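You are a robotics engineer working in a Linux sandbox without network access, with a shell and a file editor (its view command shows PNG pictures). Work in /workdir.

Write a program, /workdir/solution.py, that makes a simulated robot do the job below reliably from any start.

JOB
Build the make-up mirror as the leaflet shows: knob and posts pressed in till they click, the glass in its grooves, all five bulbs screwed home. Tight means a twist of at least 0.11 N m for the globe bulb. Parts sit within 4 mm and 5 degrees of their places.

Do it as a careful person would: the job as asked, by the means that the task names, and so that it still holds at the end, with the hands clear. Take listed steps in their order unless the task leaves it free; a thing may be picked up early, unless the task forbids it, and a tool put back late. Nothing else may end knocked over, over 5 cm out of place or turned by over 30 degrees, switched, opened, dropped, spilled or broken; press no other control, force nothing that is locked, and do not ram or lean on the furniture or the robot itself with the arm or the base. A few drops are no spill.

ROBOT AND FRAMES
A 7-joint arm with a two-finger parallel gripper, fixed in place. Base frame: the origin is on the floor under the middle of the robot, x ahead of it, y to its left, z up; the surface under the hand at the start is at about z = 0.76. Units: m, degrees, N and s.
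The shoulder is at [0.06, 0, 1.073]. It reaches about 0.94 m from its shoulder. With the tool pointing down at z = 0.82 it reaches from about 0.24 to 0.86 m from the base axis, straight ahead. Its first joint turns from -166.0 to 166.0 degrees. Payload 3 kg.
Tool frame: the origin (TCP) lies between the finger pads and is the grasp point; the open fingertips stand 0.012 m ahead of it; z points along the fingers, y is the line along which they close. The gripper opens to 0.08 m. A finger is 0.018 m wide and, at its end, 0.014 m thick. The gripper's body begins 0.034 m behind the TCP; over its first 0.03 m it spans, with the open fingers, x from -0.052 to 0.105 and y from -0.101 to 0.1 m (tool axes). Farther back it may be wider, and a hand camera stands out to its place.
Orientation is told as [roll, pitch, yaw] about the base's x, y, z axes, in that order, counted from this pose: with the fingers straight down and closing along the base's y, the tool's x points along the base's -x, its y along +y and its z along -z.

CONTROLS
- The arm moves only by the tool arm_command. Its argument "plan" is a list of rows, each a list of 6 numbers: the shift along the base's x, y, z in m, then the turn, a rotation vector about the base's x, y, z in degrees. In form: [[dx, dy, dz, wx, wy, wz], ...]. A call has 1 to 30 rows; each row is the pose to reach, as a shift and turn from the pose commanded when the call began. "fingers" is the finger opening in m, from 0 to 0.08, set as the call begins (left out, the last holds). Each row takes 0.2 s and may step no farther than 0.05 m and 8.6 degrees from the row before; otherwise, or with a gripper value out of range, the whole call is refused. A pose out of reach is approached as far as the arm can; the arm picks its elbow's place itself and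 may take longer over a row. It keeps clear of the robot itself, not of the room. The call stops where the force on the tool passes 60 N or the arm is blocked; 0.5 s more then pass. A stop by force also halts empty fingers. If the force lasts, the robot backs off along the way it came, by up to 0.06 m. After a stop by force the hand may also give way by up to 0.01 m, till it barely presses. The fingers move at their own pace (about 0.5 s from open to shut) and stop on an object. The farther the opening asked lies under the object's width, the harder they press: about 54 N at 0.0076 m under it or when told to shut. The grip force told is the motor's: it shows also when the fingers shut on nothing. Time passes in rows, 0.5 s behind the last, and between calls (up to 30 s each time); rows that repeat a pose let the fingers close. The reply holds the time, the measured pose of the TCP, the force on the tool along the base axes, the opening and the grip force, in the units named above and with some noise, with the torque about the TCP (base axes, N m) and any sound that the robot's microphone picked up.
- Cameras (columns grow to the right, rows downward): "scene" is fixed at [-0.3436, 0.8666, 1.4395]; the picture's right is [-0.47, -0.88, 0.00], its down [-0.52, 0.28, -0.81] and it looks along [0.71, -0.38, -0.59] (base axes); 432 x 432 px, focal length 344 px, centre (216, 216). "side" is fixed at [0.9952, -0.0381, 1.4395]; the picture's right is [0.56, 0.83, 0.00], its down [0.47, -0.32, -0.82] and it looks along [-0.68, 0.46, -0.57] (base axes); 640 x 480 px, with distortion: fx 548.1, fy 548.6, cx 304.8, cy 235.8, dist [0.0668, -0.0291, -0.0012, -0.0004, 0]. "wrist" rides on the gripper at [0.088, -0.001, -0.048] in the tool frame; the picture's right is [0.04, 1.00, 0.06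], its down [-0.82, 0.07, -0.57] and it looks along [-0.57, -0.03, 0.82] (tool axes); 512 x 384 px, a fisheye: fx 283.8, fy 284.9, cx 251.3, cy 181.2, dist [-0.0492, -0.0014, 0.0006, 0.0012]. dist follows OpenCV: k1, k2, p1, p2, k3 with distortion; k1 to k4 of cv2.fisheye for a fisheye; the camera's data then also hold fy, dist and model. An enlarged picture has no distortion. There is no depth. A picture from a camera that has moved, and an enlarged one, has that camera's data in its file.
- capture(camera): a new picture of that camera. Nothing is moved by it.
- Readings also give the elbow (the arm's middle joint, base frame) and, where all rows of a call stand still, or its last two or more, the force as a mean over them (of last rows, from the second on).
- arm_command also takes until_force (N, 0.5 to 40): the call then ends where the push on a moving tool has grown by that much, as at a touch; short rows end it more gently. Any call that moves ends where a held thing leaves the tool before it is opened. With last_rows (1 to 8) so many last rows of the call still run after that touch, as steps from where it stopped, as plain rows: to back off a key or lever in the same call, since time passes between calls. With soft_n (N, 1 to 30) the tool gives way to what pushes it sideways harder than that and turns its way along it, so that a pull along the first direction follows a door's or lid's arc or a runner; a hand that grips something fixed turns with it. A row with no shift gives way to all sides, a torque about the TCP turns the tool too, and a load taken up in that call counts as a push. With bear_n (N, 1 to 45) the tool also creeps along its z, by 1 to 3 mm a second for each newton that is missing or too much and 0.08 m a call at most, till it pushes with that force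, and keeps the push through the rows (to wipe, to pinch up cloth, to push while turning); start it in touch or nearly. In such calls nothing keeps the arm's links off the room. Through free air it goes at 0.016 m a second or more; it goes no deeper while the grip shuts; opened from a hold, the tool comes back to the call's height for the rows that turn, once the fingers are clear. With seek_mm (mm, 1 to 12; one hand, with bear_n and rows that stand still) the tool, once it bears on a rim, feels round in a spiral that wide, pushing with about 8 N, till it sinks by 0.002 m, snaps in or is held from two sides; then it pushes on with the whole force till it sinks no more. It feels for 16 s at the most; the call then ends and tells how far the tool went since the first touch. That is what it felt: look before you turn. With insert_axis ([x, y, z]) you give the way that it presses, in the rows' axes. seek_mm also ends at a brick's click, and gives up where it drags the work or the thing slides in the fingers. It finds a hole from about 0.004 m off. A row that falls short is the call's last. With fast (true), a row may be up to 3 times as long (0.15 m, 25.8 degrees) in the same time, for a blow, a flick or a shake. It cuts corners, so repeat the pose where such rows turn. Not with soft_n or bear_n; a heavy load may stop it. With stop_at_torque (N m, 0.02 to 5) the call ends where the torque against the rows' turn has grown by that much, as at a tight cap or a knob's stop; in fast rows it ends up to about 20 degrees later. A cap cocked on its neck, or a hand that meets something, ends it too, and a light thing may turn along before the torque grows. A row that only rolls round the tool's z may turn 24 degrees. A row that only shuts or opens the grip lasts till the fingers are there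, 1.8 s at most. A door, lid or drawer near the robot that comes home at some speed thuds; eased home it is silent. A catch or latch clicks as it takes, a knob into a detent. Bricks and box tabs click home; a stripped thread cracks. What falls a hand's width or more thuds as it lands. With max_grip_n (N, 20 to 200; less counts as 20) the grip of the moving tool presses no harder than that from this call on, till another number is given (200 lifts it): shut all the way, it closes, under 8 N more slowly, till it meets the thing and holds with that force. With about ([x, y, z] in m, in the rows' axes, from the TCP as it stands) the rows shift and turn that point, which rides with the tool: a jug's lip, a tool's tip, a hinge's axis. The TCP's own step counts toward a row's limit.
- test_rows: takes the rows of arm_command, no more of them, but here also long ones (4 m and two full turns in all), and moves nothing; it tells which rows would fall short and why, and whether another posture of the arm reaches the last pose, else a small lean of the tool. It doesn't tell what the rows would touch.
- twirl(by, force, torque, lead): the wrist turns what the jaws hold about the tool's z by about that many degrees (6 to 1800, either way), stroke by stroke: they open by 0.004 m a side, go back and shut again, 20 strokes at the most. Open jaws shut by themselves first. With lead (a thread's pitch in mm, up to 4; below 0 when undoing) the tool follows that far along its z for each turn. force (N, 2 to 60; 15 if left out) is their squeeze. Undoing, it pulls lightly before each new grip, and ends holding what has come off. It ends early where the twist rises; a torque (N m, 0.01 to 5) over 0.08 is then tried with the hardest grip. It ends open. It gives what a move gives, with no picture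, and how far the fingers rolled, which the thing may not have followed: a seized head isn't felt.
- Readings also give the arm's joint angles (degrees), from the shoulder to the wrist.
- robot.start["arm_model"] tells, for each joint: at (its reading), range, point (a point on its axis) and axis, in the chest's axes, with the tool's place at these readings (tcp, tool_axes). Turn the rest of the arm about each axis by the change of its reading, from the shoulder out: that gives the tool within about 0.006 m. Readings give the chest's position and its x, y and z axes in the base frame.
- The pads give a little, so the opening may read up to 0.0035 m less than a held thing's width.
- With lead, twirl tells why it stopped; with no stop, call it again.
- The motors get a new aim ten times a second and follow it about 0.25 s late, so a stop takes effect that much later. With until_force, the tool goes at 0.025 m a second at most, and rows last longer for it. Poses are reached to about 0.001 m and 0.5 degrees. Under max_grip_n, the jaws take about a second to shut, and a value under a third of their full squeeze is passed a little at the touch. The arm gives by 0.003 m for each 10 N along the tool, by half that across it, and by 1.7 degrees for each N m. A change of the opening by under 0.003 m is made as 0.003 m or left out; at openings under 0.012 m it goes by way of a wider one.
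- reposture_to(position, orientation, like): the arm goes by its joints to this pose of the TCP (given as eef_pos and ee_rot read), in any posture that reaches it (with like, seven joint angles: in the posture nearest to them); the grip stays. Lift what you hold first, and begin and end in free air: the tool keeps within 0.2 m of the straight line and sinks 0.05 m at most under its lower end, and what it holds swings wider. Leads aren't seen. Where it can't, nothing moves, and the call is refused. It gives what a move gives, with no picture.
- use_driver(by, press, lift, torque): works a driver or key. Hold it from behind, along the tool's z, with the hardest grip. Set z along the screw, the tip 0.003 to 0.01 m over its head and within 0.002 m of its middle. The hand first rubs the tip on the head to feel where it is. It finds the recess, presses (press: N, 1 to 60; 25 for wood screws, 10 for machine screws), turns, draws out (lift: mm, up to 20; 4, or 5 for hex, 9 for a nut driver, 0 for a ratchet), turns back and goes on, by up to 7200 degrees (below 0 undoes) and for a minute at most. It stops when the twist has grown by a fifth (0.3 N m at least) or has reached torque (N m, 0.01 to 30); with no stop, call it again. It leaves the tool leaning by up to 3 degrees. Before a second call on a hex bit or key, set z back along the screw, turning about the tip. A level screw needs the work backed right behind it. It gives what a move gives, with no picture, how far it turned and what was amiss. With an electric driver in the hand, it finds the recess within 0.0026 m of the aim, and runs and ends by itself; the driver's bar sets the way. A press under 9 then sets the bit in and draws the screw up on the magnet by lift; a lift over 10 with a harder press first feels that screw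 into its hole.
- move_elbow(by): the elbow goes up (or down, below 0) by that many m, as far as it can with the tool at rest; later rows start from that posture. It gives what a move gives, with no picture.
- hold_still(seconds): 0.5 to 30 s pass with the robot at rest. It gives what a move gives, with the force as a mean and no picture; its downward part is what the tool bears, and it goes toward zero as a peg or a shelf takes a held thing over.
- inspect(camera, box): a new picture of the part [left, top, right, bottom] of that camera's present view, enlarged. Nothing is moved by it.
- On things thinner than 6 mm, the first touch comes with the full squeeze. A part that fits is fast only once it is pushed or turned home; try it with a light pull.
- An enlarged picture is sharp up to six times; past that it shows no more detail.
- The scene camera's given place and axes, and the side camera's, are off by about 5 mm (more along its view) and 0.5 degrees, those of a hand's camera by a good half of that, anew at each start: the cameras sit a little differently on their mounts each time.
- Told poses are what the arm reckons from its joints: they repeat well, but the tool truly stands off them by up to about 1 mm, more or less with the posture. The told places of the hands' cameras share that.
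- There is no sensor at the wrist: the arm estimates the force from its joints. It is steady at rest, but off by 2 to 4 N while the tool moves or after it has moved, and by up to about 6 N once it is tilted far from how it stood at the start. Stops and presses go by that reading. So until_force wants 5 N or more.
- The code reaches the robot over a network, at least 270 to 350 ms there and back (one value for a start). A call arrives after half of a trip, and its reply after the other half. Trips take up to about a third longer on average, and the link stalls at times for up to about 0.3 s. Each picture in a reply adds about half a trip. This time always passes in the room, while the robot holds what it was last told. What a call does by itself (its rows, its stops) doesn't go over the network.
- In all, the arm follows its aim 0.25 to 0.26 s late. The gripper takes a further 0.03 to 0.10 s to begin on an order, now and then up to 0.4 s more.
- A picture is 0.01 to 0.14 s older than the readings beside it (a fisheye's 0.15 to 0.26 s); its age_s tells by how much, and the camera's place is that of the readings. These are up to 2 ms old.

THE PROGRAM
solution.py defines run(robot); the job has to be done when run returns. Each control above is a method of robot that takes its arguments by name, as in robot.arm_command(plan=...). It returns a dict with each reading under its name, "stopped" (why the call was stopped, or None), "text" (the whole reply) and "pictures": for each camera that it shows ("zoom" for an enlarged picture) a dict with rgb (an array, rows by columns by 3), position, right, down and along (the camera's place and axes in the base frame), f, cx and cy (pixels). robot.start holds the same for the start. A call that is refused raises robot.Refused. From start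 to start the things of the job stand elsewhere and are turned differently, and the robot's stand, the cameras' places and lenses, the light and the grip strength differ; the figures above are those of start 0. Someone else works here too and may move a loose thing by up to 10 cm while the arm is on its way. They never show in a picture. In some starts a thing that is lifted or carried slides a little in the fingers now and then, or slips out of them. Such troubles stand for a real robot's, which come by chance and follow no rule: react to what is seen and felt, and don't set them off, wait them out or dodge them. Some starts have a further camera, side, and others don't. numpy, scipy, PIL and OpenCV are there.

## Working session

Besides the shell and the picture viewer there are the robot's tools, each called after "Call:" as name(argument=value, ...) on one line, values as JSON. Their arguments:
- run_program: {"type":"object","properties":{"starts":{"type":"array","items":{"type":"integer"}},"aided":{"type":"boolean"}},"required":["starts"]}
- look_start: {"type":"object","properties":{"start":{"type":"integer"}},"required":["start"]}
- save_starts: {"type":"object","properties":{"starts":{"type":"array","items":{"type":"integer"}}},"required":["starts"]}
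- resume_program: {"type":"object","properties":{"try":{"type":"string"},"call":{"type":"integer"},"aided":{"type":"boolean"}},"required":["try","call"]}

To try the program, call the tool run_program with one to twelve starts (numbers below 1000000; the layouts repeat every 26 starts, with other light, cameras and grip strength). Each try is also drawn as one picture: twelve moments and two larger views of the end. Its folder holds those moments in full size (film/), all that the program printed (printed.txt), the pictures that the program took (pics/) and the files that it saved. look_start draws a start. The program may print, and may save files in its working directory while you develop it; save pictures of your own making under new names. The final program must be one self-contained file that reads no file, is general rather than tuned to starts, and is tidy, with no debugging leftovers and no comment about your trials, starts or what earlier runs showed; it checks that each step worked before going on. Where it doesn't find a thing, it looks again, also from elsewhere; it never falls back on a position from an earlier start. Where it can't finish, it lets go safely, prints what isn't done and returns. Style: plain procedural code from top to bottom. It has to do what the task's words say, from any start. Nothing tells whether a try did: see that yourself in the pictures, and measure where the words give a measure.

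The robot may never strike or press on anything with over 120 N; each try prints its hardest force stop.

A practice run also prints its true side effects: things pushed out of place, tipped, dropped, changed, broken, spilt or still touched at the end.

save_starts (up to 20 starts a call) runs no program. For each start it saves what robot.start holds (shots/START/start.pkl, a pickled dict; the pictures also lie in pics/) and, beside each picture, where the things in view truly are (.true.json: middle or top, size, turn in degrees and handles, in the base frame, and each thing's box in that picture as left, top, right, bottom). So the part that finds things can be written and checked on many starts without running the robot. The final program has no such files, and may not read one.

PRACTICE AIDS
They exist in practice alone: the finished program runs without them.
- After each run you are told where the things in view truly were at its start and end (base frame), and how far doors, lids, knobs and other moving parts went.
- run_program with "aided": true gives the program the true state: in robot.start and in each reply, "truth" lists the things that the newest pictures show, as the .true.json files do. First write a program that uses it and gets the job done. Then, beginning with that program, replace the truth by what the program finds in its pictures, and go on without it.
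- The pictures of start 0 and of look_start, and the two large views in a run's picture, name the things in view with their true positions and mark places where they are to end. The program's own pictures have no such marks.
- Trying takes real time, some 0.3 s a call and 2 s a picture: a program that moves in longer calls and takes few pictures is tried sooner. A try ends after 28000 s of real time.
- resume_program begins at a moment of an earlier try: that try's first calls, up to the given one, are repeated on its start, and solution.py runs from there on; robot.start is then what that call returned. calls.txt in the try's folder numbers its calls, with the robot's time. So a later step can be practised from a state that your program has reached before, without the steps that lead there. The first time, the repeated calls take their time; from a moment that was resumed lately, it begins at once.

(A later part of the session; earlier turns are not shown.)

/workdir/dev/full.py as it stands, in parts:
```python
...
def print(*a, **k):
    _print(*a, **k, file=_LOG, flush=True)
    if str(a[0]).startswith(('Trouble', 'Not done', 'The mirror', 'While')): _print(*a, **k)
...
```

Call:
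run_program(starts=[257009,18706,183679,894643,407836,150038,413003,500945,105654,640011])

```text
start 257009: the program ran to its end; ended at 2015 s after 731 calls; force stops 0; side effects: none; picture: runs/061_start257009/film.png
truly, at the start (base frame, m): mirror base middle [0.427, 0.583, 0.778], turned -50.0 degrees; mirror glass middle [0.162, 0.75, 0.819], turned -25.0 degrees; bulb rail middle [0.484, 0.291, 0.776], turned -50.0 degrees; dimmer knob middle [0.127, 0.699, 0.767], turned 175.0 degrees; grooved post middle [0.338, 0.74, 0.837], turned 124.0 degrees; grooved post middle [0.567, 0.468, 0.837], turned 128.0 degrees; globe bulb middle [0.553, 0.283, 0.772], turned -139.0 degrees; globe bulb middle [0.299, 0.441, 0.772], turned 85.0 degrees; globe bulb middle [0.507, 0.412, 0.789], turned -50.0 degrees; globe bulb middle [0.751, 0.396, 0.766], turned -33.0 degrees; globe bulb middle [0.673, 0.476, 0.766], turned 136.0 degrees; face wash tube cap middle [0.742, 0.254, 0.783], turned 128.0 degrees; teal work board middle [0.39, 0.552, 0.767], turned -50.0 degrees
truly, at the end (base frame, m): mirror base middle [0.425, 0.585, 0.778], turned -73.0 degrees; mirror glass middle [0.446, 0.592, 0.848], turned -73.0 degrees; bulb rail middle [0.445, 0.591, 0.93], turned 107.0 degrees; dimmer knob middle [0.396, 0.576, 0.796], turned 123.0 degrees; grooved post middle [0.418, 0.679, 0.844], turned -73.0 degrees; grooved post middle [0.472, 0.504, 0.844], turned -73.0 degrees; globe bulb middle [0.445, 0.591, 0.963], turned 128.0 degrees; globe bulb middle [0.428, 0.646, 0.963], turned 83.0 degrees; globe bulb middle [0.411, 0.701, 0.963], turned 47.0 degrees; globe bulb middle [0.479, 0.481, 0.963], turned 126.0 degrees; globe bulb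 middle [0.462, 0.536, 0.963], turned 107.0 degrees
truly, parts that move: upper vanity chest drawer slides from 0 (shut) to 150 (open) mm: 0 at the start, 0 to 0 on the way, 0 at the end; lower vanity chest drawer slides from 0 (shut) to 150 (open) mm: 0 at the start, 0 to 0 on the way, 0 at the end; swing mirror turns from -15 (shut) to 18 (open) degrees: 0 at the start, 0 to 0 on the way, 0 at the end
Trouble: the fingers missed the knob
Trouble: the knob is not where it was
The mirror is built.

start 18706: the program ran to its end; ended at 1872 s after 638 calls; force stops 0; side effects: none; picture: runs/061_start18706/film.png
truly, at the start (base frame, m): mirror base middle [0.223, 0.637, 0.776], turned -44.0 degrees; mirror glass middle [-0.009, 0.775, 0.816], turned -144.0 degrees; bulb rail middle [0.308, 0.357, 0.774], turned -44.0 degrees; dimmer knob middle [-0.129, 0.74, 0.765], turned 28.0 degrees; grooved post middle [0.12, 0.781, 0.833], turned 136.0 degrees; grooved post middle [0.371, 0.539, 0.833], turned 136.0 degrees; globe bulb middle [0.4, 0.356, 0.775], turned -177.0 degrees; globe bulb middle [0.31, 0.273, 0.766], turned 63.0 degrees; globe bulb middle [0.065, 0.487, 0.764], turned 161.0 degrees; globe bulb middle [0.57, 0.481, 0.765], turned 134.0 degrees; globe bulb middle [0.304, 0.732, 0.764], turned -57.0 degrees; face wash tube cap middle [0.565, 0.338, 0.785], turned 134.0 degrees; teal work board middle [0.19, 0.602, 0.764], turned -44.0 degrees; face wash tube middle [0.628, 0.399, 0.768], turned 134.0 degrees; make-up mirror leaflet middle [0.37, 0.88, 1.043], turned -43.0 degrees
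truly, at the end (base frame, m): mirror base middle [0.224, 0.646, 0.776], turned -61.0 degrees; mirror glass middle [0.242, 0.657, 0.844], turned 119.0 degrees; bulb rail middle [0.241, 0.655, 0.925], turned 119.0 degrees; dimmer knob middle [0.197, 0.631, 0.793], turned -34.0 degrees; grooved post middle [0.199, 0.734, 0.841], turned 118.0 degrees; grooved post middle [0.285, 0.577, 0.841], turned 118.0 degrees; globe bulb middle [0.241, 0.655, 0.957], turned 90.0 degrees; globe bulb middle [0.296, 0.556, 0.957], turned 61.0 degrees; globe bulb middle [0.269, 0.606, 0.957], turned 98.0 degrees; globe bulb middle [0.214, 0.705, 0.957], turned -21.0 degrees; globe bulb middle [0.187, 0.755, 0.957], turned -12.0 degrees; face wash tube cap middle [0.565, 0.338, 0.785], turned 134.0 degrees; teal work board middle [0.19, 0.602, 0.764], turned -44.0 degrees
truly, parts that move: upper vanity chest drawer slides from 0 (shut) to 150 (open) mm: 0 at the start, 0 to 0 on the way, 0 at the end; swing mirror turns from -15 (shut) to 18 (open) degrees: 0 at the start, 0 to 0 on the way, 0 at the end; lower vanity chest drawer slides from 0 (shut) to 150 (open) mm: 0 at the start, 0 to 0 on the way, 0 at the end
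The mirror is built.

start 183679: the program ran to its end; ended at 1826 s after 685 calls; force stops 0; side effects: none; picture: runs/061_start183679/film.png
truly, at the start (base frame, m): mirror base middle [0.257, 0.508, 0.794], turned -40.0 degrees; mirror glass middle [0.001, 0.598, 0.834], turned -149.0 degrees; bulb rail middle [0.359, 0.239, 0.793], turned -40.0 degrees; dimmer knob middle [0.087, 0.44, 0.784], turned -150.0 degrees; grooved post middle [0.146, 0.642, 0.851], turned 140.0 degrees; grooved post middle [0.408, 0.422, 0.851], turned 142.0 degrees; globe bulb middle [0.549, 0.209, 0.783], turned -171.0 degrees; globe bulb middle [0.47, 0.206, 0.789], turned -126.0 degrees; globe bulb middle [0.218, 0.404, 0.789], turned -33.0 degrees; globe bulb middle [0.567, 0.334, 0.789], turned 96.0 degrees; globe bulb middle [0.53, 0.414, 0.785], turned -41.0 degrees; teal work board middle [0.227, 0.471, 0.783], turned -40.0 degrees
truly, at the end (base frame, m): mirror base middle [0.258, 0.507, 0.794], turned -40.0 degrees; mirror glass middle [0.271, 0.522, 0.862], turned -40.0 degrees; bulb rail middle [0.272, 0.522, 0.941], turned -40.0 degrees; dimmer knob middle [0.239, 0.484, 0.812], turned -121.0 degrees; grooved post middle [0.204, 0.579, 0.858], turned 140.0 degrees; grooved post middle [0.339, 0.466, 0.858], turned 140.0 degrees; globe bulb middle [0.272, 0.522, 0.972], turned -126.0 degrees; globe bulb middle [0.314, 0.486, 0.972], turned -127.0 degrees; globe bulb middle [0.187, 0.594, 0.972], turned -124.0 degrees; globe bulb middle [0.356, 0.451, 0.972], turned -174.0 degrees; globe bulb middle [0.229, 0.558, 0.972], turned -94.0 degrees
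truly, parts that move: upper vanity chest drawer slides from 0 (shut) to 150 (open) mm: 0 at the start, 0 to 0 on the way, 0 at the end; lower vanity chest drawer slides from 0 (shut) to 150 (open) mm: 0 at the start, 0 to 0 on the way, 0 at the end; swing mirror turns from -15 (shut) to 18 (open) degrees: 0 at the start, 0 to 0 on the way, 0 at the end
Trouble: the knob is not where it was
The mirror is built.

start 894643: the program ran to its end; ended at 1770 s after 621 calls; force stops 0; side effects: none; picture: runs/061_start894643/film.png
truly, at the start (base frame, m): mirror base middle [0.403, 0.605, 0.788], turned -44.0 degrees; mirror glass middle [0.151, 0.712, 0.827], turned 175.0 degrees; bulb rail middle [0.489, 0.329, 0.786], turned -44.0 degrees; dimmer knob middle [0.149, 0.627, 0.777], turned 81.0 degrees; grooved post middle [0.301, 0.747, 0.844], turned 136.0 degrees; grooved post middle [0.55, 0.509, 0.844], turned 136.0 degrees; globe bulb middle [0.674, 0.308, 0.776], turned 49.0 degrees; globe bulb middle [0.581, 0.376, 0.781], turned 170.0 degrees; globe bulb middle [0.225, 0.567, 0.782], turned 100.0 degrees; globe bulb middle [0.725, 0.415, 0.781], turned -45.0 degrees; globe bulb middle [0.634, 0.506, 0.781], turned 60.0 degrees; face wash tube cap middle [0.748, 0.309, 0.796], turned 134.0 degrees
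truly, at the end (base frame, m): mirror base middle [0.404, 0.605, 0.788], turned -45.0 degrees; mirror glass middle [0.419, 0.619, 0.855], turned -45.0 degrees; bulb rail middle [0.418, 0.619, 0.935], turned 135.0 degrees; dimmer knob middle [0.383, 0.584, 0.805], turned 66.0 degrees; grooved post middle [0.356, 0.682, 0.852], turned 135.0 degrees; grooved post middle [0.481, 0.557, 0.852], turned 135.0 degrees; globe bulb middle [0.457, 0.58, 0.966], turned 120.0 degrees; globe bulb middle [0.497, 0.54, 0.966], turned 91.0 degrees; globe bulb middle [0.339, 0.698, 0.966], turned 131.0 degrees; globe bulb middle [0.418, 0.619, 0.966], turned -163.0 degrees; globe bulb middle [0.378, 0.658, 0.966], turned 148.0 degrees
truly, parts that move: upper vanity chest drawer slides from 0 (shut) to 150 (open) mm: 0 at the start, 0 to 0 on the way, 0 at the end; lower vanity chest drawer slides from 0 (shut) to 150 (open) mm: 0 at the start, 0 to 0 on the way, 0 at the end; swing mirror turns from -15 (shut) to 18 (open) degrees: 0 at the start, 0 to 0 on the way, 0 at the end
The mirror is built.

start 407836: the program ran to its end; ended at 1751 s after 605 calls; force stops 0; side effects: none; picture: runs/061_start407836/film.png
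truly, at the start (base frame, m): mirror base middle [0.34, 0.526, 0.786], turned -47.0 degrees; mirror glass middle [0.101, 0.667, 0.826], turned 51.0 degrees; bulb rail middle [0.412, 0.242, 0.784], turned -47.0 degrees; dimmer knob middle [0.164, 0.441, 0.775], turned 81.0 degrees; grooved post middle [0.243, 0.675, 0.843], turned -41.0 degrees; grooved post middle [0.483, 0.421, 0.843], turned 133.0 degrees; globe bulb middle [0.532, 0.252, 0.796], turned 168.0 degrees; globe bulb middle [0.56, 0.187, 0.776], turned 85.0 degrees; globe bulb middle [0.237, 0.358, 0.779], turned -91.0 degrees; globe bulb middle [0.556, 0.329, 0.779], turned 99.0 degrees; globe bulb middle [0.556, 0.414, 0.779], turned 153.0 degrees; teal work board middle [0.305, 0.493, 0.774], turned -47.0 degrees; face wash tube cap middle [0.692, 0.23, 0.792], turned 132.0 degrees; face wash tube middle [0.753, 0.284, 0.776], turned 132.0 degrees
truly, at the end (base frame, m): mirror base middle [0.341, 0.53, 0.786], turned -55.0 degrees; mirror glass middle [0.357, 0.543, 0.854], turned 125.0 degrees; bulb rail middle [0.358, 0.542, 0.935], turned 125.0 degrees; dimmer knob middle [0.316, 0.513, 0.803], turned 13.0 degrees; grooved post middle [0.306, 0.615, 0.851], turned -55.0 degrees; grooved post middle [0.409, 0.469, 0.851], turned 125.0 degrees; globe bulb middle [0.293, 0.634, 0.967], turned -22.0 degrees; globe bulb middle [0.39, 0.495, 0.967], turned 148.0 degrees; globe bulb middle [0.325, 0.588, 0.967], turned -136.0 degrees; globe bulb middle [0.423, 0.449, 0.967], turned -91.0 degrees; globe bulb middle [0.358, 0.542, 0.967], turned -131.0 degrees; teal work board middle [0.305, 0.494, 0.774], turned -47.0 degrees; face wash tube cap middle [0.692, 0.23, 0.792], turned 132.0 degrees
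truly, parts that move: upper vanity chest drawer slides from 0 (shut) to 150 (open) mm: 0 at the start, 0 to 0 on the way, 0 at the end; lower vanity chest drawer slides from 0 (shut) to 150 (open) mm: 0 at the start, 0 to 0 on the way, 0 at the end; swing mirror turns from -15 (shut) to 18 (open) degrees: 0 at the start, 0 to 0 on the way, 0 at the end
The mirror is built.

start 150038: the program ran to its end; ended at 1816 s after 634 calls; force stops 0; side effects: none; picture: runs/061_start150038/film.png
truly, at the start (base frame, m): mirror base middle [0.446, 0.541, 0.777], turned -48.0 degrees; mirror glass middle [0.195, 0.667, 0.819], turned -126.0 degrees; bulb rail middle [0.512, 0.242, 0.775], turned -48.0 degrees; dimmer knob middle [0.153, 0.676, 0.765], turned -49.0 degrees; grooved post middle [0.349, 0.701, 0.837], turned 132.0 degrees; grooved post middle [0.593, 0.427, 0.837], turned 132.0 degrees; globe bulb middle [0.637, 0.131, 0.764], turned 30.0 degrees; globe bulb middle [0.337, 0.384, 0.77], turned -131.0 degrees; globe bulb middle [0.292, 0.443, 0.77], turned 5.0 degrees; globe bulb middle [0.75, 0.294, 0.77], turned -86.0 degrees; globe bulb middle [0.694, 0.406, 0.77], turned 75.0 degrees; teal work board middle [0.408, 0.508, 0.765], turned -48.0 degrees
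truly, at the end (base frame, m): mirror base middle [0.447, 0.543, 0.777], turned -49.0 degrees; mirror glass middle [0.464, 0.558, 0.848], turned -48.0 degrees; bulb rail middle [0.464, 0.557, 0.933], turned 132.0 degrees; dimmer knob middle [0.424, 0.522, 0.795], turned -32.0 degrees; grooved post middle [0.402, 0.628, 0.845], turned 131.0 degrees; grooved post middle [0.526, 0.487, 0.845], turned 132.0 degrees; globe bulb middle [0.464, 0.557, 0.967], turned 126.0 degrees; globe bulb middle [0.385, 0.646, 0.967], turned -140.0 degrees; globe bulb middle [0.425, 0.601, 0.967], turned -128.0 degrees; globe bulb middle [0.543, 0.468, 0.967], turned -94.0 degrees; globe bulb middle [0.504, 0.513, 0.967], turned -121.0 degrees
truly, parts that move: upper vanity chest drawer slides from 0 (shut) to 150 (open) mm: 0 at the start, 0 to 0 on the way, 0 at the end; lower vanity chest drawer slides from 0 (shut) to 150 (open) mm: 0 at the start, 0 to 0 on the way, 0 at the end; swing mirror turns from -15 (shut) to 18 (open) degrees: 0 at the start, 0 to 0 on the way, 0 at the end
The mirror is built.

start 413003: the program ran to its end; ended at 1935 s after 679 calls; force stops 0; side effects: none; picture: runs/061_start413003/film.png
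truly, at the start (base frame, m): mirror base middle [0.369, 0.643, 0.794], turned -39.0 degrees; mirror glass middle [0.104, 0.75, 0.835], turned -73.0 degrees; bulb rail middle [0.482, 0.364, 0.792], turned -39.0 degrees; dimmer knob middle [0.055, 0.695, 0.782], turned -156.0 degrees; grooved post middle [0.25, 0.78, 0.853], turned -39.0 degrees; grooved post middle [0.529, 0.556, 0.853], turned -36.0 degrees; globe bulb middle [0.675, 0.295, 0.781], turned -115.0 degrees; globe bulb middle [0.575, 0.366, 0.787], turned -45.0 degrees; globe bulb middle [0.199, 0.595, 0.787], turned 26.0 degrees; globe bulb middle [0.708, 0.473, 0.787], turned 137.0 degrees; globe bulb middle [0.628, 0.559, 0.787], turned 40.0 degrees
truly, at the end (base frame, m): mirror base middle [0.366, 0.64, 0.794], turned -43.0 degrees; mirror glass middle [0.38, 0.656, 0.864], turned -43.0 degrees; bulb rail middle [0.381, 0.655, 0.947], turned -43.0 degrees; dimmer knob middle [0.344, 0.617, 0.812], turned -87.0 degrees; grooved post middle [0.314, 0.718, 0.86], turned -43.0 degrees; grooved post middle [0.447, 0.592, 0.86], turned 136.0 degrees; globe bulb middle [0.381, 0.655, 0.98], turned -18.0 degrees; globe bulb middle [0.465, 0.575, 0.98], turned -170.0 degrees; globe bulb middle [0.296, 0.734, 0.98], turned 128.0 degrees; globe bulb middle [0.423, 0.615, 0.98], turned 132.0 degrees; globe bulb middle [0.338, 0.694, 0.98], turned 146.0 degrees
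truly, parts that move: upper vanity chest drawer slides from 0 (shut) to 150 (open) mm: 0 at the start, 0 to 0 on the way, 0 at the end; lower vanity chest drawer slides from 0 (shut) to 150 (open) mm: 0 at the start, 0 to 0 on the way, 0 at the end; swing mirror turns from -15 (shut) to 18 (open) degrees: 0 at the start, 0 to 0 on the way, 0 at the end
The mirror is built.

start 500945: the program ran to its end; ended at 2006 s after 663 calls; force stops 0; side effects: none; picture: runs/061_start500945/film.png
truly, at the start (base frame, m): mirror base middle [0.242, 0.6, 0.784], turned -44.0 degrees; mirror glass middle [-0.003, 0.722, 0.824], turned -110.0 degrees; bulb rail middle [0.327, 0.321, 0.782], turned -44.0 degrees; dimmer knob middle [0.047, 0.624, 0.773], turned 16.0 degrees; grooved post middle [0.139, 0.744, 0.841], turned 136.0 degrees; grooved post middle [0.39, 0.502, 0.841], turned -44.0 degrees; globe bulb middle [0.503, 0.299, 0.776], turned -48.0 degrees; globe bulb middle [0.392, 0.389, 0.794], turned -44.0 degrees; globe bulb middle [0.095, 0.537, 0.778], turned -172.0 degrees; globe bulb middle [0.585, 0.351, 0.772], turned -3.0 degrees; globe bulb middle [0.408, 0.639, 0.772], turned 4.0 degrees; face wash tube cap middle [0.623, 0.339, 0.792], turned 137.0 degrees
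truly, at the end (base frame, m): mirror base middle [0.243, 0.602, 0.784], turned -44.0 degrees; mirror glass middle [0.258, 0.617, 0.852], turned -44.0 degrees; bulb rail middle [0.258, 0.616, 0.933], turned -44.0 degrees; dimmer knob middle [0.222, 0.58, 0.802], turned -44.0 degrees; grooved post middle [0.193, 0.679, 0.849], turned 136.0 degrees; grooved post middle [0.322, 0.555, 0.849], turned -44.0 degrees; globe bulb middle [0.299, 0.577, 0.965], turned 111.0 degrees; globe bulb middle [0.177, 0.694, 0.965], turned -165.0 degrees; globe bulb middle [0.217, 0.655, 0.965], turned 148.0 degrees; globe bulb middle [0.339, 0.538, 0.965], turned -105.0 degrees; globe bulb middle [0.258, 0.616, 0.965], turned 130.0 degrees
truly, parts that move: upper vanity chest drawer slides from 0 (shut) to 150 (open) mm: 0 at the start, 0 to 0 on the way, 0 at the end; lower vanity chest drawer slides from 0 (shut) to 150 (open) mm: 0 at the start, 0 to 0 on the way, 0 at the end; swing mirror turns from -15 (shut) to 18 (open) degrees: 0 at the start, 0 to 0 on the way, 0 at the end
Trouble: the fingers met something beside the bulb
The mirror is built.

start 105654: the program ran to its end; ended at 2059 s after 677 calls; force stops 0; side effects: none; picture: runs/061_start105654/film.png
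truly, at the start (base frame, m): mirror base middle [0.237, 0.574, 0.778], turned -49.0 degrees; mirror glass middle [-0.013, 0.729, 0.819], turned -49.0 degrees; bulb rail middle [0.298, 0.28, 0.776], turned -49.0 degrees; dimmer knob middle [-0.004, 0.591, 0.766], turned -31.0 degrees; grooved post middle [0.145, 0.732, 0.837], turned 131.0 degrees; grooved post middle [0.379, 0.46, 0.837], turned 131.0 degrees; globe bulb middle [0.425, 0.237, 0.776], turned -96.0 degrees; globe bulb middle [0.14, 0.481, 0.771], turned -98.0 degrees; globe bulb middle [0.32, 0.403, 0.788], turned -49.0 degrees; globe bulb middle [0.619, 0.372, 0.766], turned 174.0 degrees; globe bulb middle [0.403, 0.561, 0.766], turned 177.0 degrees; teal work board middle [0.2, 0.542, 0.766], turned -49.0 degrees
truly, at the end (base frame, m): mirror base middle [0.234, 0.581, 0.778], turned -64.0 degrees; mirror glass middle [0.253, 0.592, 0.848], turned -64.0 degrees; bulb rail middle [0.253, 0.591, 0.931], turned 117.0 degrees; dimmer knob middle [0.206, 0.568, 0.796], turned -15.0 degrees; grooved post middle [0.294, 0.509, 0.845], turned 116.0 degrees; grooved post middle [0.212, 0.673, 0.845], turned 116.0 degrees; globe bulb middle [0.279, 0.539, 0.964], turned -128.0 degrees; globe bulb middle [0.253, 0.591, 0.964], turned -149.0 degrees; globe bulb middle [0.201, 0.695, 0.964], turned 162.0 degrees; globe bulb middle [0.305, 0.487, 0.964], turned -122.0 degrees; globe bulb middle [0.227, 0.643, 0.964], turned 82.0 degrees
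truly, parts that move: upper vanity chest drawer slides from 0 (shut) to 150 (open) mm: 0 at the start, 0 to 0 on the way, 0 at the end; swing mirror turns from -15 (shut) to 18 (open) degrees: 0 at the start, 0 to 0 on the way, 0 at the end; lower vanity chest drawer slides from 0 (shut) to 150 (open) mm: 0 at the start, 0 to 0 on the way, 0 at the end
The mirror is built.

start 640011: the program ran to its end; ended at 2019 s after 639 calls; force stops 0; side effects: none; picture: runs/061_start640011/film.png
truly, at the start (base frame, m): mirror base middle [0.247, 0.663, 0.791], turned -43.0 degrees; mirror glass middle [0.007, 0.761, 0.83], turned 45.0 degrees; bulb rail middle [0.336, 0.39, 0.789], turned -43.0 degrees; dimmer knob middle [0.114, 0.619, 0.78], turned -55.0 degrees; grooved post middle [0.142, 0.802, 0.848], turned 137.0 degrees; grooved post middle [0.394, 0.57, 0.848], turned 138.0 degrees; globe bulb middle [0.453, 0.408, 0.801], turned -43.0 degrees; globe bulb middle [0.333, 0.23, 0.779], turned 25.0 degrees; globe bulb middle [0.232, 0.565, 0.785], turned 54.0 degrees; globe bulb middle [0.624, 0.468, 0.779], turned 106.0 degrees; globe bulb middle [0.514, 0.505, 0.789], turned 42.0 degrees; teal work board middle [0.215, 0.628, 0.78], turned -43.0 degrees; remover pad middle [0.256, 0.724, 0.772], its own corners [[0.257, 0.75, 0.772], [0.23, 0.725, 0.772], [0.255, 0.698, 0.772], [0.282, 0.723, 0.772]], 100% lying open
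truly, at the end (base frame, m): mirror base middle [0.249, 0.662, 0.791], turned -41.0 degrees; mirror glass middle [0.262, 0.678, 0.858], turned 138.0 degrees; bulb rail middle [0.262, 0.677, 0.937], turned 139.0 degrees; dimmer knob middle [0.229, 0.64, 0.808], turned -25.0 degrees; grooved post middle [0.196, 0.736, 0.855], turned 139.0 degrees; grooved post middle [0.328, 0.619, 0.855], turned -42.0 degrees; globe bulb middle [0.178, 0.751, 0.969], turned -157.0 degrees; globe bulb middle [0.262, 0.677, 0.969], turned -121.0 degrees; globe bulb middle [0.22, 0.714, 0.969], turned 52.0 degrees; globe bulb middle [0.345, 0.604, 0.969], turned -6.0 degrees; globe bulb middle [0.304, 0.641, 0.969], turned 100.0 degrees; teal work board middle [0.215, 0.628, 0.78], turned -43.0 degrees
truly, parts that move: upper vanity chest drawer slides from 0 (shut) to 150 (open) mm: 0 at the start, 0 to 0 on the way, 0 at the end; lower vanity chest drawer slides from 0 (shut) to 150 (open) mm: 0 at the start, 0 to 0 on the way, 0 at the end; swing mirror turns from -15 (shut) to 18 (open) degrees: 0 at the start, 0 to 0 on the way, 0 at the end
The mirror is built.
```

```bash
cd /workdir && cmp solution.py bak/final_14a.py && cmp solution.py runs/061_start640011/solution.py && echo same
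python - <<'E'
import numpy as np
# base(x,y,z,yaw), glass, rail, knob, posts, bulbs: true end places from the run's report
D={
257009:([.425,.585,.778,-73],[.446,.592,.848],[.445,.591,.93],[.396,.576,.796],[[.418,.679,.844],[.472,.504,.844]],[[.445,.591,.963],[.428,.646,.963],[.411,.701,.963],[.479,.481,.963],[.462,.536,.963]]),
18706:([.224,.646,.776,-61],[.242,.657,.844],[.241,.655,.925],[.197,.631,.793],[[.199,.734,.841],[.285,.577,.841]],[[.241,.655,.957],[.296,.556,.957],[.269,.606,.957],[.214,.705,.957],[.187,.755,.957]]),
183679:([.258,.507,.794,-40],[.271,.522,.862],[.272,.522,.941],[.239,.484,.812],[[.204,.579,.858],[.339,.466,.858]],[[.272,.522,.972],[.314,.486,.972],[.187,.594,.972],[.356,.451,.972],[.229,.558,.972]]),
894643:([.404,.605,.788,-45],[.419,.619,.855],[.418,.619,.935],[.383,.584,.805],[[.356,.682,.852],[.481,.557,.852]],[[.457,.58,.966],[.497,.54,.966],[.339,.698,.966],[.418,.619,.966],[.378,.658,.966]]),
407836:([.341,.53,.786,-55],[.357,.543,.854],[.358,.542,.935],[.316,.513,.803],[[.306,.615,.851],[.409,.469,.851]],[[.293,.634,.967],[.39,.495,.967],[.325,.588,.967],[.423,.449,.967],[.358,.542,.967]]),
150038:([.447,.543,.777,-49],[.464,.558,.848],[.464,.557,.933],[.424,.522,.795],[[.402,.628,.845],[.526,.487,.845]],[[.464,.557,.967],[.385,.646,.967],[.425,.601,.967],[.543,.468,.967],[.504,.513,.967]]),
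413003:([.366,.64,.794,-43],[.38,.656,.864],[.381,.655,.947],[.344,.617,.812],[[.314,.718,.86],[.447,.592,.86]],[[.381,.655,.98],[.465,.575,.98],[.296,.734,.98],[.423,.615,.98],[.338,.694,.98]]),
500945:([.243,.602,.784,-44],[.258,.617,.852],[.258,.616,.933],[.222,.58,.802],[[.193,.679,.849],[.322,.555,.849]],[[.299,.577,.965],[.177,.694,.965],[.217,.655,.965],[.339,.538,.965],[.258,.616,.965]]),
105654:([.234,.581,.778,-64],[.253,.592,.848],[.253,.591,.931],[.206,.568,.796],[[.294,.509,.845],[.212,.673,.845]],[[.279,.539,.964],[.253,.591,.964],[.201,.695,.964],[.305,.487,.964],[.227,.643,.964]]),
640011:([.249,.662,.791,-41],[.262,.678,.858],[.262,.677,.937],[.229,.64,.808],[[.196,.736,.855],[.328,.619,.855]],[[.178,.751,.969],[.262,.677,.969],[.22,.714,.969],[.345,.604,.969],[.304,.641,.969]])}
R={}
for n,(b,g,r,k,P,B) in D.items():
    a=np.radians(b[3]); M=np.array([[np.cos(a),-np.sin(a),0],[np.sin(a),np.cos(a),0],[0,0,1]])
    f=lambda p:(np.array(p)-b[:3])@M*1000
    P=sorted(map(f,P),key=lambda p:p[0]); B=sorted(map(f,B),key=lambda p:p[0]); s=(B[4][0]-B[0][0])/(4*56.56)
    R[n]=np.array([f(g),f(r),f(k),*P,*B])/s
xy=np.array([[0,20.9],[0,20.9],[0,-30.1],[-89.7,20.9],[89.7,20.9]]+[[56.56*i,20.9] for i in range(-2,3)])
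z=np.median([v[:,2] for v in R.values()],0); print('median heights',z.round(1))
for n,v in R.items(): print(n,'worst sideways %.1f mm, worst height %.1f mm'%(np.linalg.norm(v[:,:2]-xy,axis=1).max(),np.abs(v[:,2]-z).max()))
E
ls runs/061_start257009/film; python - <<'E'
import cv2,glob,numpy as np
ims=[]
for r in sorted(glob.glob('/workdir/runs/061_*')):
    fs=sorted(f for f in glob.glob(r+'/film/*') if f.endswith(('png','jpg')))
    im=cv2.imread(r+'/film.png')[400:600,1020:1220]
    im=cv2.resize(im[20:170,10:160],(375,375),interpolation=cv2.INTER_CUBIC); cv2.putText(im,r.split('start')[1],(5,18),0,.6,(0,255,255),2); ims.append(im)
cv2.imwrite('/workdir/tmp/end061.jpg',np.vstack([np.hstack(ims[:5]),np.hstack(ims[5:])]))
E
```

```text
same
median heights [ 68.1 149.   17.4  64.9  64.9 181.1 181.1 181.1 181.1 181.1]
257009 worst sideways 1.0 mm, worst height 0.7 mm
18706 worst sideways 1.8 mm, worst height 0.6 mm
183679 worst sideways 1.2 mm, worst height 1.4 mm
894643 worst sideways 1.6 mm, worst height 0.8 mm
407836 worst sideways 1.5 mm, worst height 0.4 mm
150038 worst sideways 1.4 mm, worst height 0.7 mm
413003 worst sideways 1.6 mm, worst height 0.6 mm
500945 worst sideways 1.4 mm, worst height 1.0 mm
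105654 worst sideways 1.6 mm, worst height 0.2 mm
640011 worst sideways 1.6 mm, worst height 0.5 mm
00_0s.png
01_30s.png
02_112s.png
03_201s.png
04_331s.png
05_462s.png
06_719s.png
07_987s.png
08_1227s.png
09_1440s.png
10_1787s.png
11_2015s.png
```

View /workdir/tmp/end061.jpg

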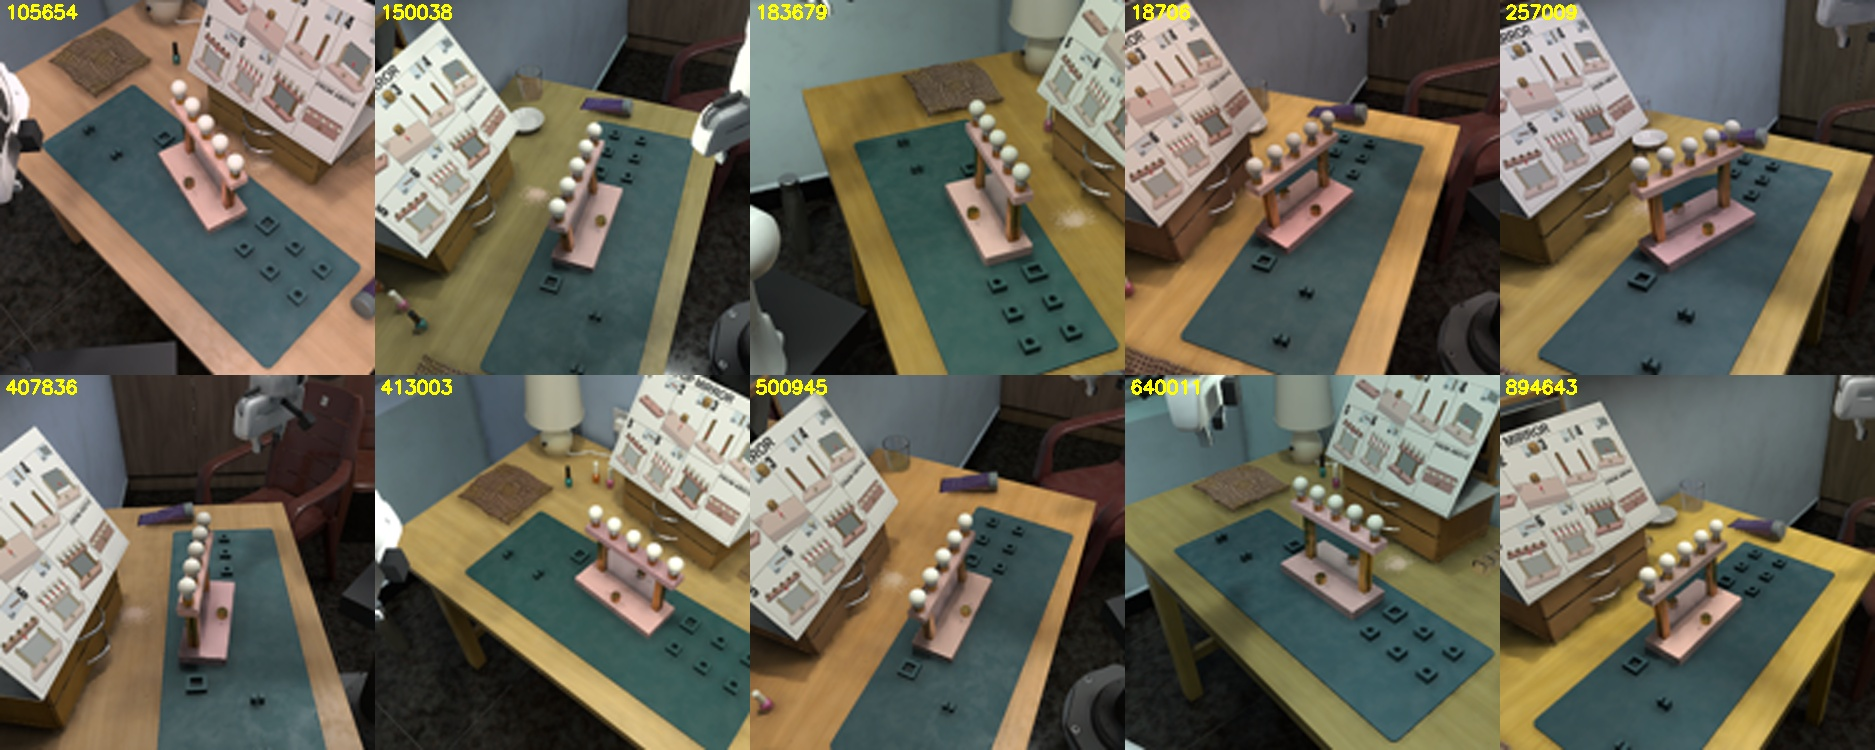

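```bash
cd /workdir && cat src/j_steps.py | grep -v '#D$'; sed -n 1,132p src/i_room.py | grep -v '#D$'
```

```text
# ------------------------------------------------------------------ the leaflet's steps

def see_seat(kind, point, axes):
    """Measures where the mirror stands, on the parts that make up a seat."""
    hosts = {'knob': ['base'], 'post': ['base'], 'bulb': ['rail']}.get(kind, ['post 1', 'post 2'])
    mouths = [seat_at(point + HANDLING[kind]['depth'] * EZ)[0]]
    if len(hosts) > 1:
        mouths = [on_part(PLACE[host], POST[2] * EZ) for host in hosts]
    rims = np.vstack([ring(mouth + MM * EZ, 0.013, 4)[:, :3] for mouth in mouths])
    go_and_see(hosts[0], rims, axes, 0.17 if kind in ('knob', 'bulb') else 0.24)
    changes = []
    for host, mouth in zip(hosts, mouths):
        views = pictures_of(host, PLACE[host])
        if len(hosts) == 1:
            views.append(close_view(mouth, 0.04))
        lean = 0.3 * (len(hosts) - 1)
        pose, match = refit(host, views, PLACE[host], [3, 3, 0.3, lean, lean, 1.5])
        if match < 0.5:
            raise LookupError('the mirror is not where it was')
        changes.append(compose(pose, inverse(PLACE[host])))
    found = [change[0] + change[1] @ mouth for change, mouth in zip(changes, mouths)]
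    yaw = turn_of(changes[0][1])[2]
    if len(hosts) > 1:
        yaw = heading(found[1] - found[0]) - heading(mouths[1] - mouths[0])
    shift = (np.mean(found, axis=0) - np.mean(mouths, axis=0)) * [1, 1, 0]
    move_mirror(shifted(spun(PLACE['base'], yaw, np.mean(mouths, axis=0)), shift))


def see_rail(socket, play):
    """Measures the mirror once more, on the rail round a socket, from where the hand is.
    Tells whether enough of it showed."""
    views = [close_view(socket, radius) for radius in (0.11, 0.05)]
    pose, match = refit('rail', views, PLACE['rail'], play, (socket, LEVEL))
    if match > 0.6:
        base = compose(pose, compose(inverse(PLACE['rail']), PLACE['base']))
        move_mirror((np.r_[base[0][:2], PLACE['base'][0][2]], base[1]))
    return match > 0.6


def put_in(name, point):
    """Takes a part to its seat, and presses it home if it is one that clicks."""
    kind = kind_of(name)
    depth = HANDLING[kind]['depth'] * KIT['scale'] * MM
    if has_fallen(name):
        set_aside(name)
    if not ARM['held'] and not pick_up(name, seat_at(point)):
        work_loose(name, seat_at(point))
    if best_twin(name, seat_at(point), ARM['grip'], obstacles())[0] == np.inf:
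        set_aside(name)
        raise RuntimeError(f'the {kind} needs another grip')
    axes = way_into(seat_at(point))[1] @ ARM['grip'][1].T
    see_seat(kind, point, pointing_down(axes) if kind == 'bulb' else axes)
    seat = hover_over(seat_at(point), depth)
    if kind == 'bulb':
        see_rail(seat_at(point - 30 * EZ)[0], [0.9, 0.9, 0.9, 0, 0, 0.3])
        feel_into((seat_at(point)[0], seat[1]), depth)
    else:
        lower_into(seat, depth)
    if HANDLING[kind]['push']:
        press(HANDLING[kind]['push'])
    let_go()
    note_fitted(name, point)


def offset_of(name):
    """Looks at a fitted part. Gives how far it is from its seat along the base's axes, in mm."""
    lean = 6 if kind_of(name) == 'bulb' else 0.7
    views = pictures_of(name, PLACE[name])
    pose, match = refit(name, views, PLACE[name], [1, 1, 2, lean, lean, 0.7])
    if match < 0.3:
        del KIT['fitted'][name]
        raise LookupError(f'the {kind_of(name)} is not to be seen in its seat')
    return compose(inverse(PLACE[name]), pose)[0] / MM


def come_over(name, height, width, yaws):
    """Brings the hand, pointing down and turned by one of these angles against the mirror, over a
    fitted part. Gives its pose at that height on the part."""
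    see_seat(kind_of(name), KIT['fitted'][name], pointing_down(ARM['aim'][1]))
    tools = [(on_part(PLACE[name], height * EZ), PLACE['base'][1] @ tool_axes(yaw)) for yaw in yaws]
    return come_to(tools, width, f'over the {kind_of(name)}', name)


def press_on_top(name):
    """Presses a part home with the shut fingertips."""
    tool = come_over(name, SIZES[kind_of(name)][2] + 12, 0, range(0, 360, 15))
    offset_of(name)
    creep(shifted(tool, -3 * MM * EZ))
    press(HARDEST_PUSH)
    glide(backed(ARM['aim'], 0.045), 0.012)
    set_fingers(0.08)


def twist(degrees, torque):
    """Turns the bulb between the fingers. Tells whether the twist rose to this torque."""
    reply = ARM['robot'].twirl(by=degrees, force=12, torque=torque, lead=PITCH)
    note(reply)
    if ARM['width'] < GLOBE * MM:
        raise LookupError('the bulb is not between the fingers')
    return 'rose to the torque' in str(reply['stopped'])


def screw_in(tool):
    """Turns a bulb stroke by stroke, each from this pose. Tells whether it seated."""
    for _ in range(14):
        if twist(STROKE, SEATING_TORQUE):
            return True
        tool = shifted(tool, -PITCH * STROKE / 360 * MM * EZ)
        glide(tool)
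    return False


def screw_home(name):
    """Screws a bulb in. It is tightened by the shortest turns, as the mirror may turn along."""
    width = (2 * GLOBE * KIT['scale'] + HANDLING['bulb']['extra']) * MM
    tool = come_over(name, HANDLING['bulb']['grip'], width, (STROKE / 2, STROKE / 2 + 180))
    tool = shifted(tool, (offset_of(name)[2] - 1) * MM * EZ)
    if not edge_in(tool):
        raise RuntimeError('the fingers met something beside the bulb')
    if name in KIT['screwed'] or screw_in(tool):
        KIT['screwed'].add(name)
        PLACE[name] = seat_at(KIT['fitted'][name] - THREAD * EZ)
    margins = [0.025] * 5 + [0.005] * 2
    tight = name in KIT['screwed'] and any(twist(6, TIGHT_TORQUE + margin) for margin in margins)
    glide(backed(ARM['aim'], 0.07), 0.015)
    if not see_rail(on_part(PLACE[name], -30 * EZ), [1, 1, 0.5, 0, 0, 3]):
        KIT['surveyed'] = False
    if not tight:
        KIT['screwed'].discard(name)
        raise RuntimeError('the bulb did not get tight')


def make_fast(name):
    """Sees to it that a fitted part is all the way home."""
    kind = kind_of(name)
    if kind == 'bulb':
        screw_home(name)
    elif kind in ('knob', 'post') and 'snap' not in ARM['heard']:
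        press_on_top(name)
        if 'snap' not in ARM['heard']:
            raise RuntimeError(f'the {kind} did not click')
    elif kind == 'glass':
        face(name, tool_axes(heading(PLACE['base'][1][:, 1]), -10))
    if offset_of(name)[2] > 2.5:
        raise RuntimeError(f'the {kind} stands too high')
    KIT['fast'].add(name)
    KIT['troubles'] = 0
# ------------------------------------------------------------------ making room

def free_spot(name):
    """A pose in which a part can rest on the front of the board, well away from all else."""
    kind, board = kind_of(name), PLACE['board']
    spots = on_part(board, grid(range(-300, 301, 15), range(-125, -50, 10), [0]).reshape(-1, 3))
    span = np.linspace(-1, 1, 9)[:, None] * box_of(name, board)[2][0] * board[1][:, 0]
    parts = np.array([pose[0] for other, pose in PLACE.items() if other not in (name, 'board')])
    bare, apart = (cKDTree(points[:, :2]).query((spots[:, None] + span)[..., :2])[0].min(1)
                   for points in (obstacles(name).data, parts))
    spot = spots[np.argmax(np.minimum(bare, 0.4 * apart))]
    if kind != 'bulb':
        return spot, board[1]
    axes = PLACE[name][1]
    lying = turn(heading(axes[:, 2]) * EZ) @ turn(71 * EY)[:, 2]
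    return spot + GLOBE * KIT['scale'] * MM * EZ, turn(swing(axes[:, 2], lying)) @ axes


def clipped_spot():
    """A pose of the glass in one or both of its clips, away from a loose knob, or None."""
    board, around, best = PLACE['board'], obstacles('glass', 'board'), (None, -1)
    for shift in (0, -50, 50, -90, 90, 120):
        spot = on_part(board, CLIPS + shift * EX), board[1]
        skin = on_part(spot, skin_of('glass'))
        knobs = [cKDTree(skin).query(PLACE[name][0])[0] for name in loose_parts('knob')]
        apart = min([0.07, *knobs])
        if around.query(skin)[0].min() > 9 * MM:
            best = best_of([best, (spot, apart - abs(shift) * MM / 10)])
    return best[0]


def see_clips(spot):
    """Measures the clips. Gives the held glass's pose in them, corrected."""
    clips = on_part(PLACE['board'], CLIPS), PLACE['board'][1]
    tops = on_part(clips, [[-56, 0, 23], [56, 0, 23]])
    go_and_see('clips', tops, way_into(spot)[1] @ ARM['grip'][1].T, 0.24)
    views = [close_view(top, 0.035) for top in tops]
    pose, match = refit('clips', views, clips, [3, 3, 0.3, 0, 0, 1.5])
    if match < 0.3:
        raise LookupError('the clips are not where they were')
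    return compose(pose, compose(inverse(clips), spot))


def set_aside(name):
    """Puts a part down on a free spot. The glass, which topples easily, goes into its clips, and a
    bulb that is held upright goes back into its holder."""
    in_clips = name == 'glass' and (ARM['held'] or not KIT['clipped']) and clipped_spot()
    spot, depth = (in_clips, 22 * KIT['scale'] * MM) if in_clips else (free_spot(name), 0)
    if ARM['held'] and kind_of(name) == 'bulb' and not is_lying(name):
        spot, depth = PLACE[name], 11 * KIT['scale'] * MM
    if not ARM['held'] and not pick_up(name, spot):
        raise RuntimeError(f'the {kind_of(name)} is stuck')
    lower_into(hover_over(see_clips(spot) if in_clips else spot, depth), depth)
    let_go()
    KIT['clipped'] |= bool(in_clips)
    locate(name, pictures_of(name, PLACE[name]))


def pinch(skew, left):
    """How far the edge of the glass lies behind the fingertips and aside of their middle, in mm,
    when it was pinched askew by one angle and is still askew by the other."""
    depth = 3 + 18 * np.cos(np.radians(skew))
    return depth, (depth + GLASS[1]) / 2 * np.tan(np.radians(left))


def pinch_opening(skew):
    return (2 * pinch(skew, skew)[1] + 13) * MM


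def raising(glass, shift, axes, skew, share):
    """The tool's pose part way through standing the glass up on its lower edge. The hand cannot
    lie as flat as the glass, so it pinches the upper edge askew until the glass has come round."""
    rise = share * swing(glass[1][:, 2], EZ)
    raised = glass[0] + share * 8 * MM * EZ, turn(rise) @ glass[1]
    left = max(skew - length(rise), 0) * np.sign(glass[1][2, 1])
    edge = on_part(raised, [shift, 0, GLASS[2]]), raised[1] @ turn(-left * EX)
    (depth, aside), tips = pinch(skew, left), np.abs(axes[2]) @ [6, 0, 12]
    return compose(edge, (np.array([0, aside, tips - depth]) * MM, axes))


def plan_raising():
    """The roomiest way to stand the glass up with little skew, as the values for raising()."""
    ways, costs, around = [], [], obstacles('glass')
    choices = grid(range(-72, 73, 24), [0, 180], range(-45, 46, 15), range(0, 79, 3))
    for glass in (PLACE['glass'], upended('glass', PLACE['glass'])):
        for shift, yaw, pitch, skew in choices.reshape(-1, 4):
            if skew < tilt_of(glass[1][:, 2]) < 100:
                ways.append((glass, shift, tool_axes(yaw, pitch), skew))
                costs.append((skew / 20) ** 2 + abs(pitch) / 8 + abs(shift) / 25)
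    widths = [pinch_opening(way[3]) for way in ways]
    costs = tightness([raising(*way, 0) for way in ways], widths, around, 0) + costs
    for index in np.argsort(costs)[:np.isfinite(costs).sum()]:
        poses = [raising(*ways[index], share) for share in np.linspace(0.1, 1, 10)]
        if leeway(poses + [shifted(poses[-1], LIFT * EZ)], 0.02, around).min() > 3:
            return ways[index]
    raise RuntimeError('there is no room to stand the glass up')


def stand_glass_up():
    """Pinches the upper edge of the fallen glass, raises it and puts it into its clips."""
    axes, views = pointing_down(raising(*plan_raising(), 0)[1]), []
    for yaw in (50, 0):
        face('glass', turn(yaw * EZ) @ axes)
        views += pictures_of('glass', PLACE['glass'])
    locate('glass', views)
    glass, *hold = plan_raising()
    poses = [raising(glass, *hold, share) for share in np.linspace(0, 1, 41)]
    set_fingers(pinch_opening(hold[2]))
    travel(backed(poses[0], 0.04))
    if not edge_in(poses[0]):
        raise RuntimeError('the fingers met something beside the glass')
    set_fingers(0, 20)
    for first in range(1, len(poses), 4):
        follow(poses[first:first + 4])
    set_fingers(0)
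    if not GLASS[1] < ARM['width'] / MM < 3 * GLASS[1]:
        raise LookupError('the glass did not come up')
    grip = inverse(raising((0 * EZ, LEVEL), *hold, 0))
    ARM.update(held='glass', grip=grip, gripped=ARM['width'])
    PLACE['glass'] = compose(ARM['pose'], grip)
    pull_up()
    set_aside('glass')


def rock_post():
    """Rocks the gripped post about its foot, under a pull that is too light to lift the board.
```

```bash
cd /workdir && cmp solution.py runs/061_start640011/solution.py && echo "same as tested"; grep -n -E "^import|^from|open\(|imwrite|pickle|truth|checkpoint|#D|print\(|TIGHT_TORQUE =|^class |trial|earlier|debug" solution.py; echo; for r in runs/*; do f=$(cat $r/printed.txt 2>/dev/null | grep -m1 "^Not done"); [ -n "$f" ] && [[ "$r" > "runs/035" ]] && echo "$r | $(grep -m1 '^Trouble' $r/printed.txt | cut -c1-110) | ${f:0:60}"; done
```

```text
same as tested
6:import functools
8:import cv2
9:import numpy as np
10:from scipy import ndimage
11:from scipy.spatial import cKDTree
12:from scipy.spatial.transform import Rotation
19:SEATING_TORQUE, TIGHT_TORQUE = 0.06, 0.11  # N m
1357:def look_in_hand(earlier=()):
1363:             for view in [*earlier, *views]]
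1620:    seat, earlier = way_into(seat), []
1624:        earlier = pictures_of('glass', compose(ARM['pose'], ARM['grip']))
1627:    look_in_hand(earlier)
2135:        print(f'While withdrawing: {trouble}')
2154:            print(f'Trouble: {trouble}')
2167:    print('Not done: ' + ', '.join(undone) if undone else 'The mirror is built.')

runs/035_start22 | Trouble: there is no room over the bulb | Not done: bulb 1, bulb 2, bulb 3, bulb 4, bulb 5
runs/044_start260011 | Trouble: the bulb did not go into its socket | Not done: bulb 1, bulb 2, bulb 3, bulb 4, bulb 5
runs/047_start799517 | Trouble: the arm did not get there (stopped in row 5: the held thing left the tool; the commanded pose is now  | Not done: glass, rail, bulb 1, bulb 2, bulb 3, bulb 4, bulb 
runs/050_start796838 | Trouble: the glass did not go all the way down | Not done: glass, rail, bulb 1, bulb 2, bulb 3, bulb 4, bulb 
runs/052_start73135 | Trouble: the glass has slipped out of the fingers | Not done: glass, rail, bulb 1, bulb 2, bulb 3, bulb 4, bulb 
```

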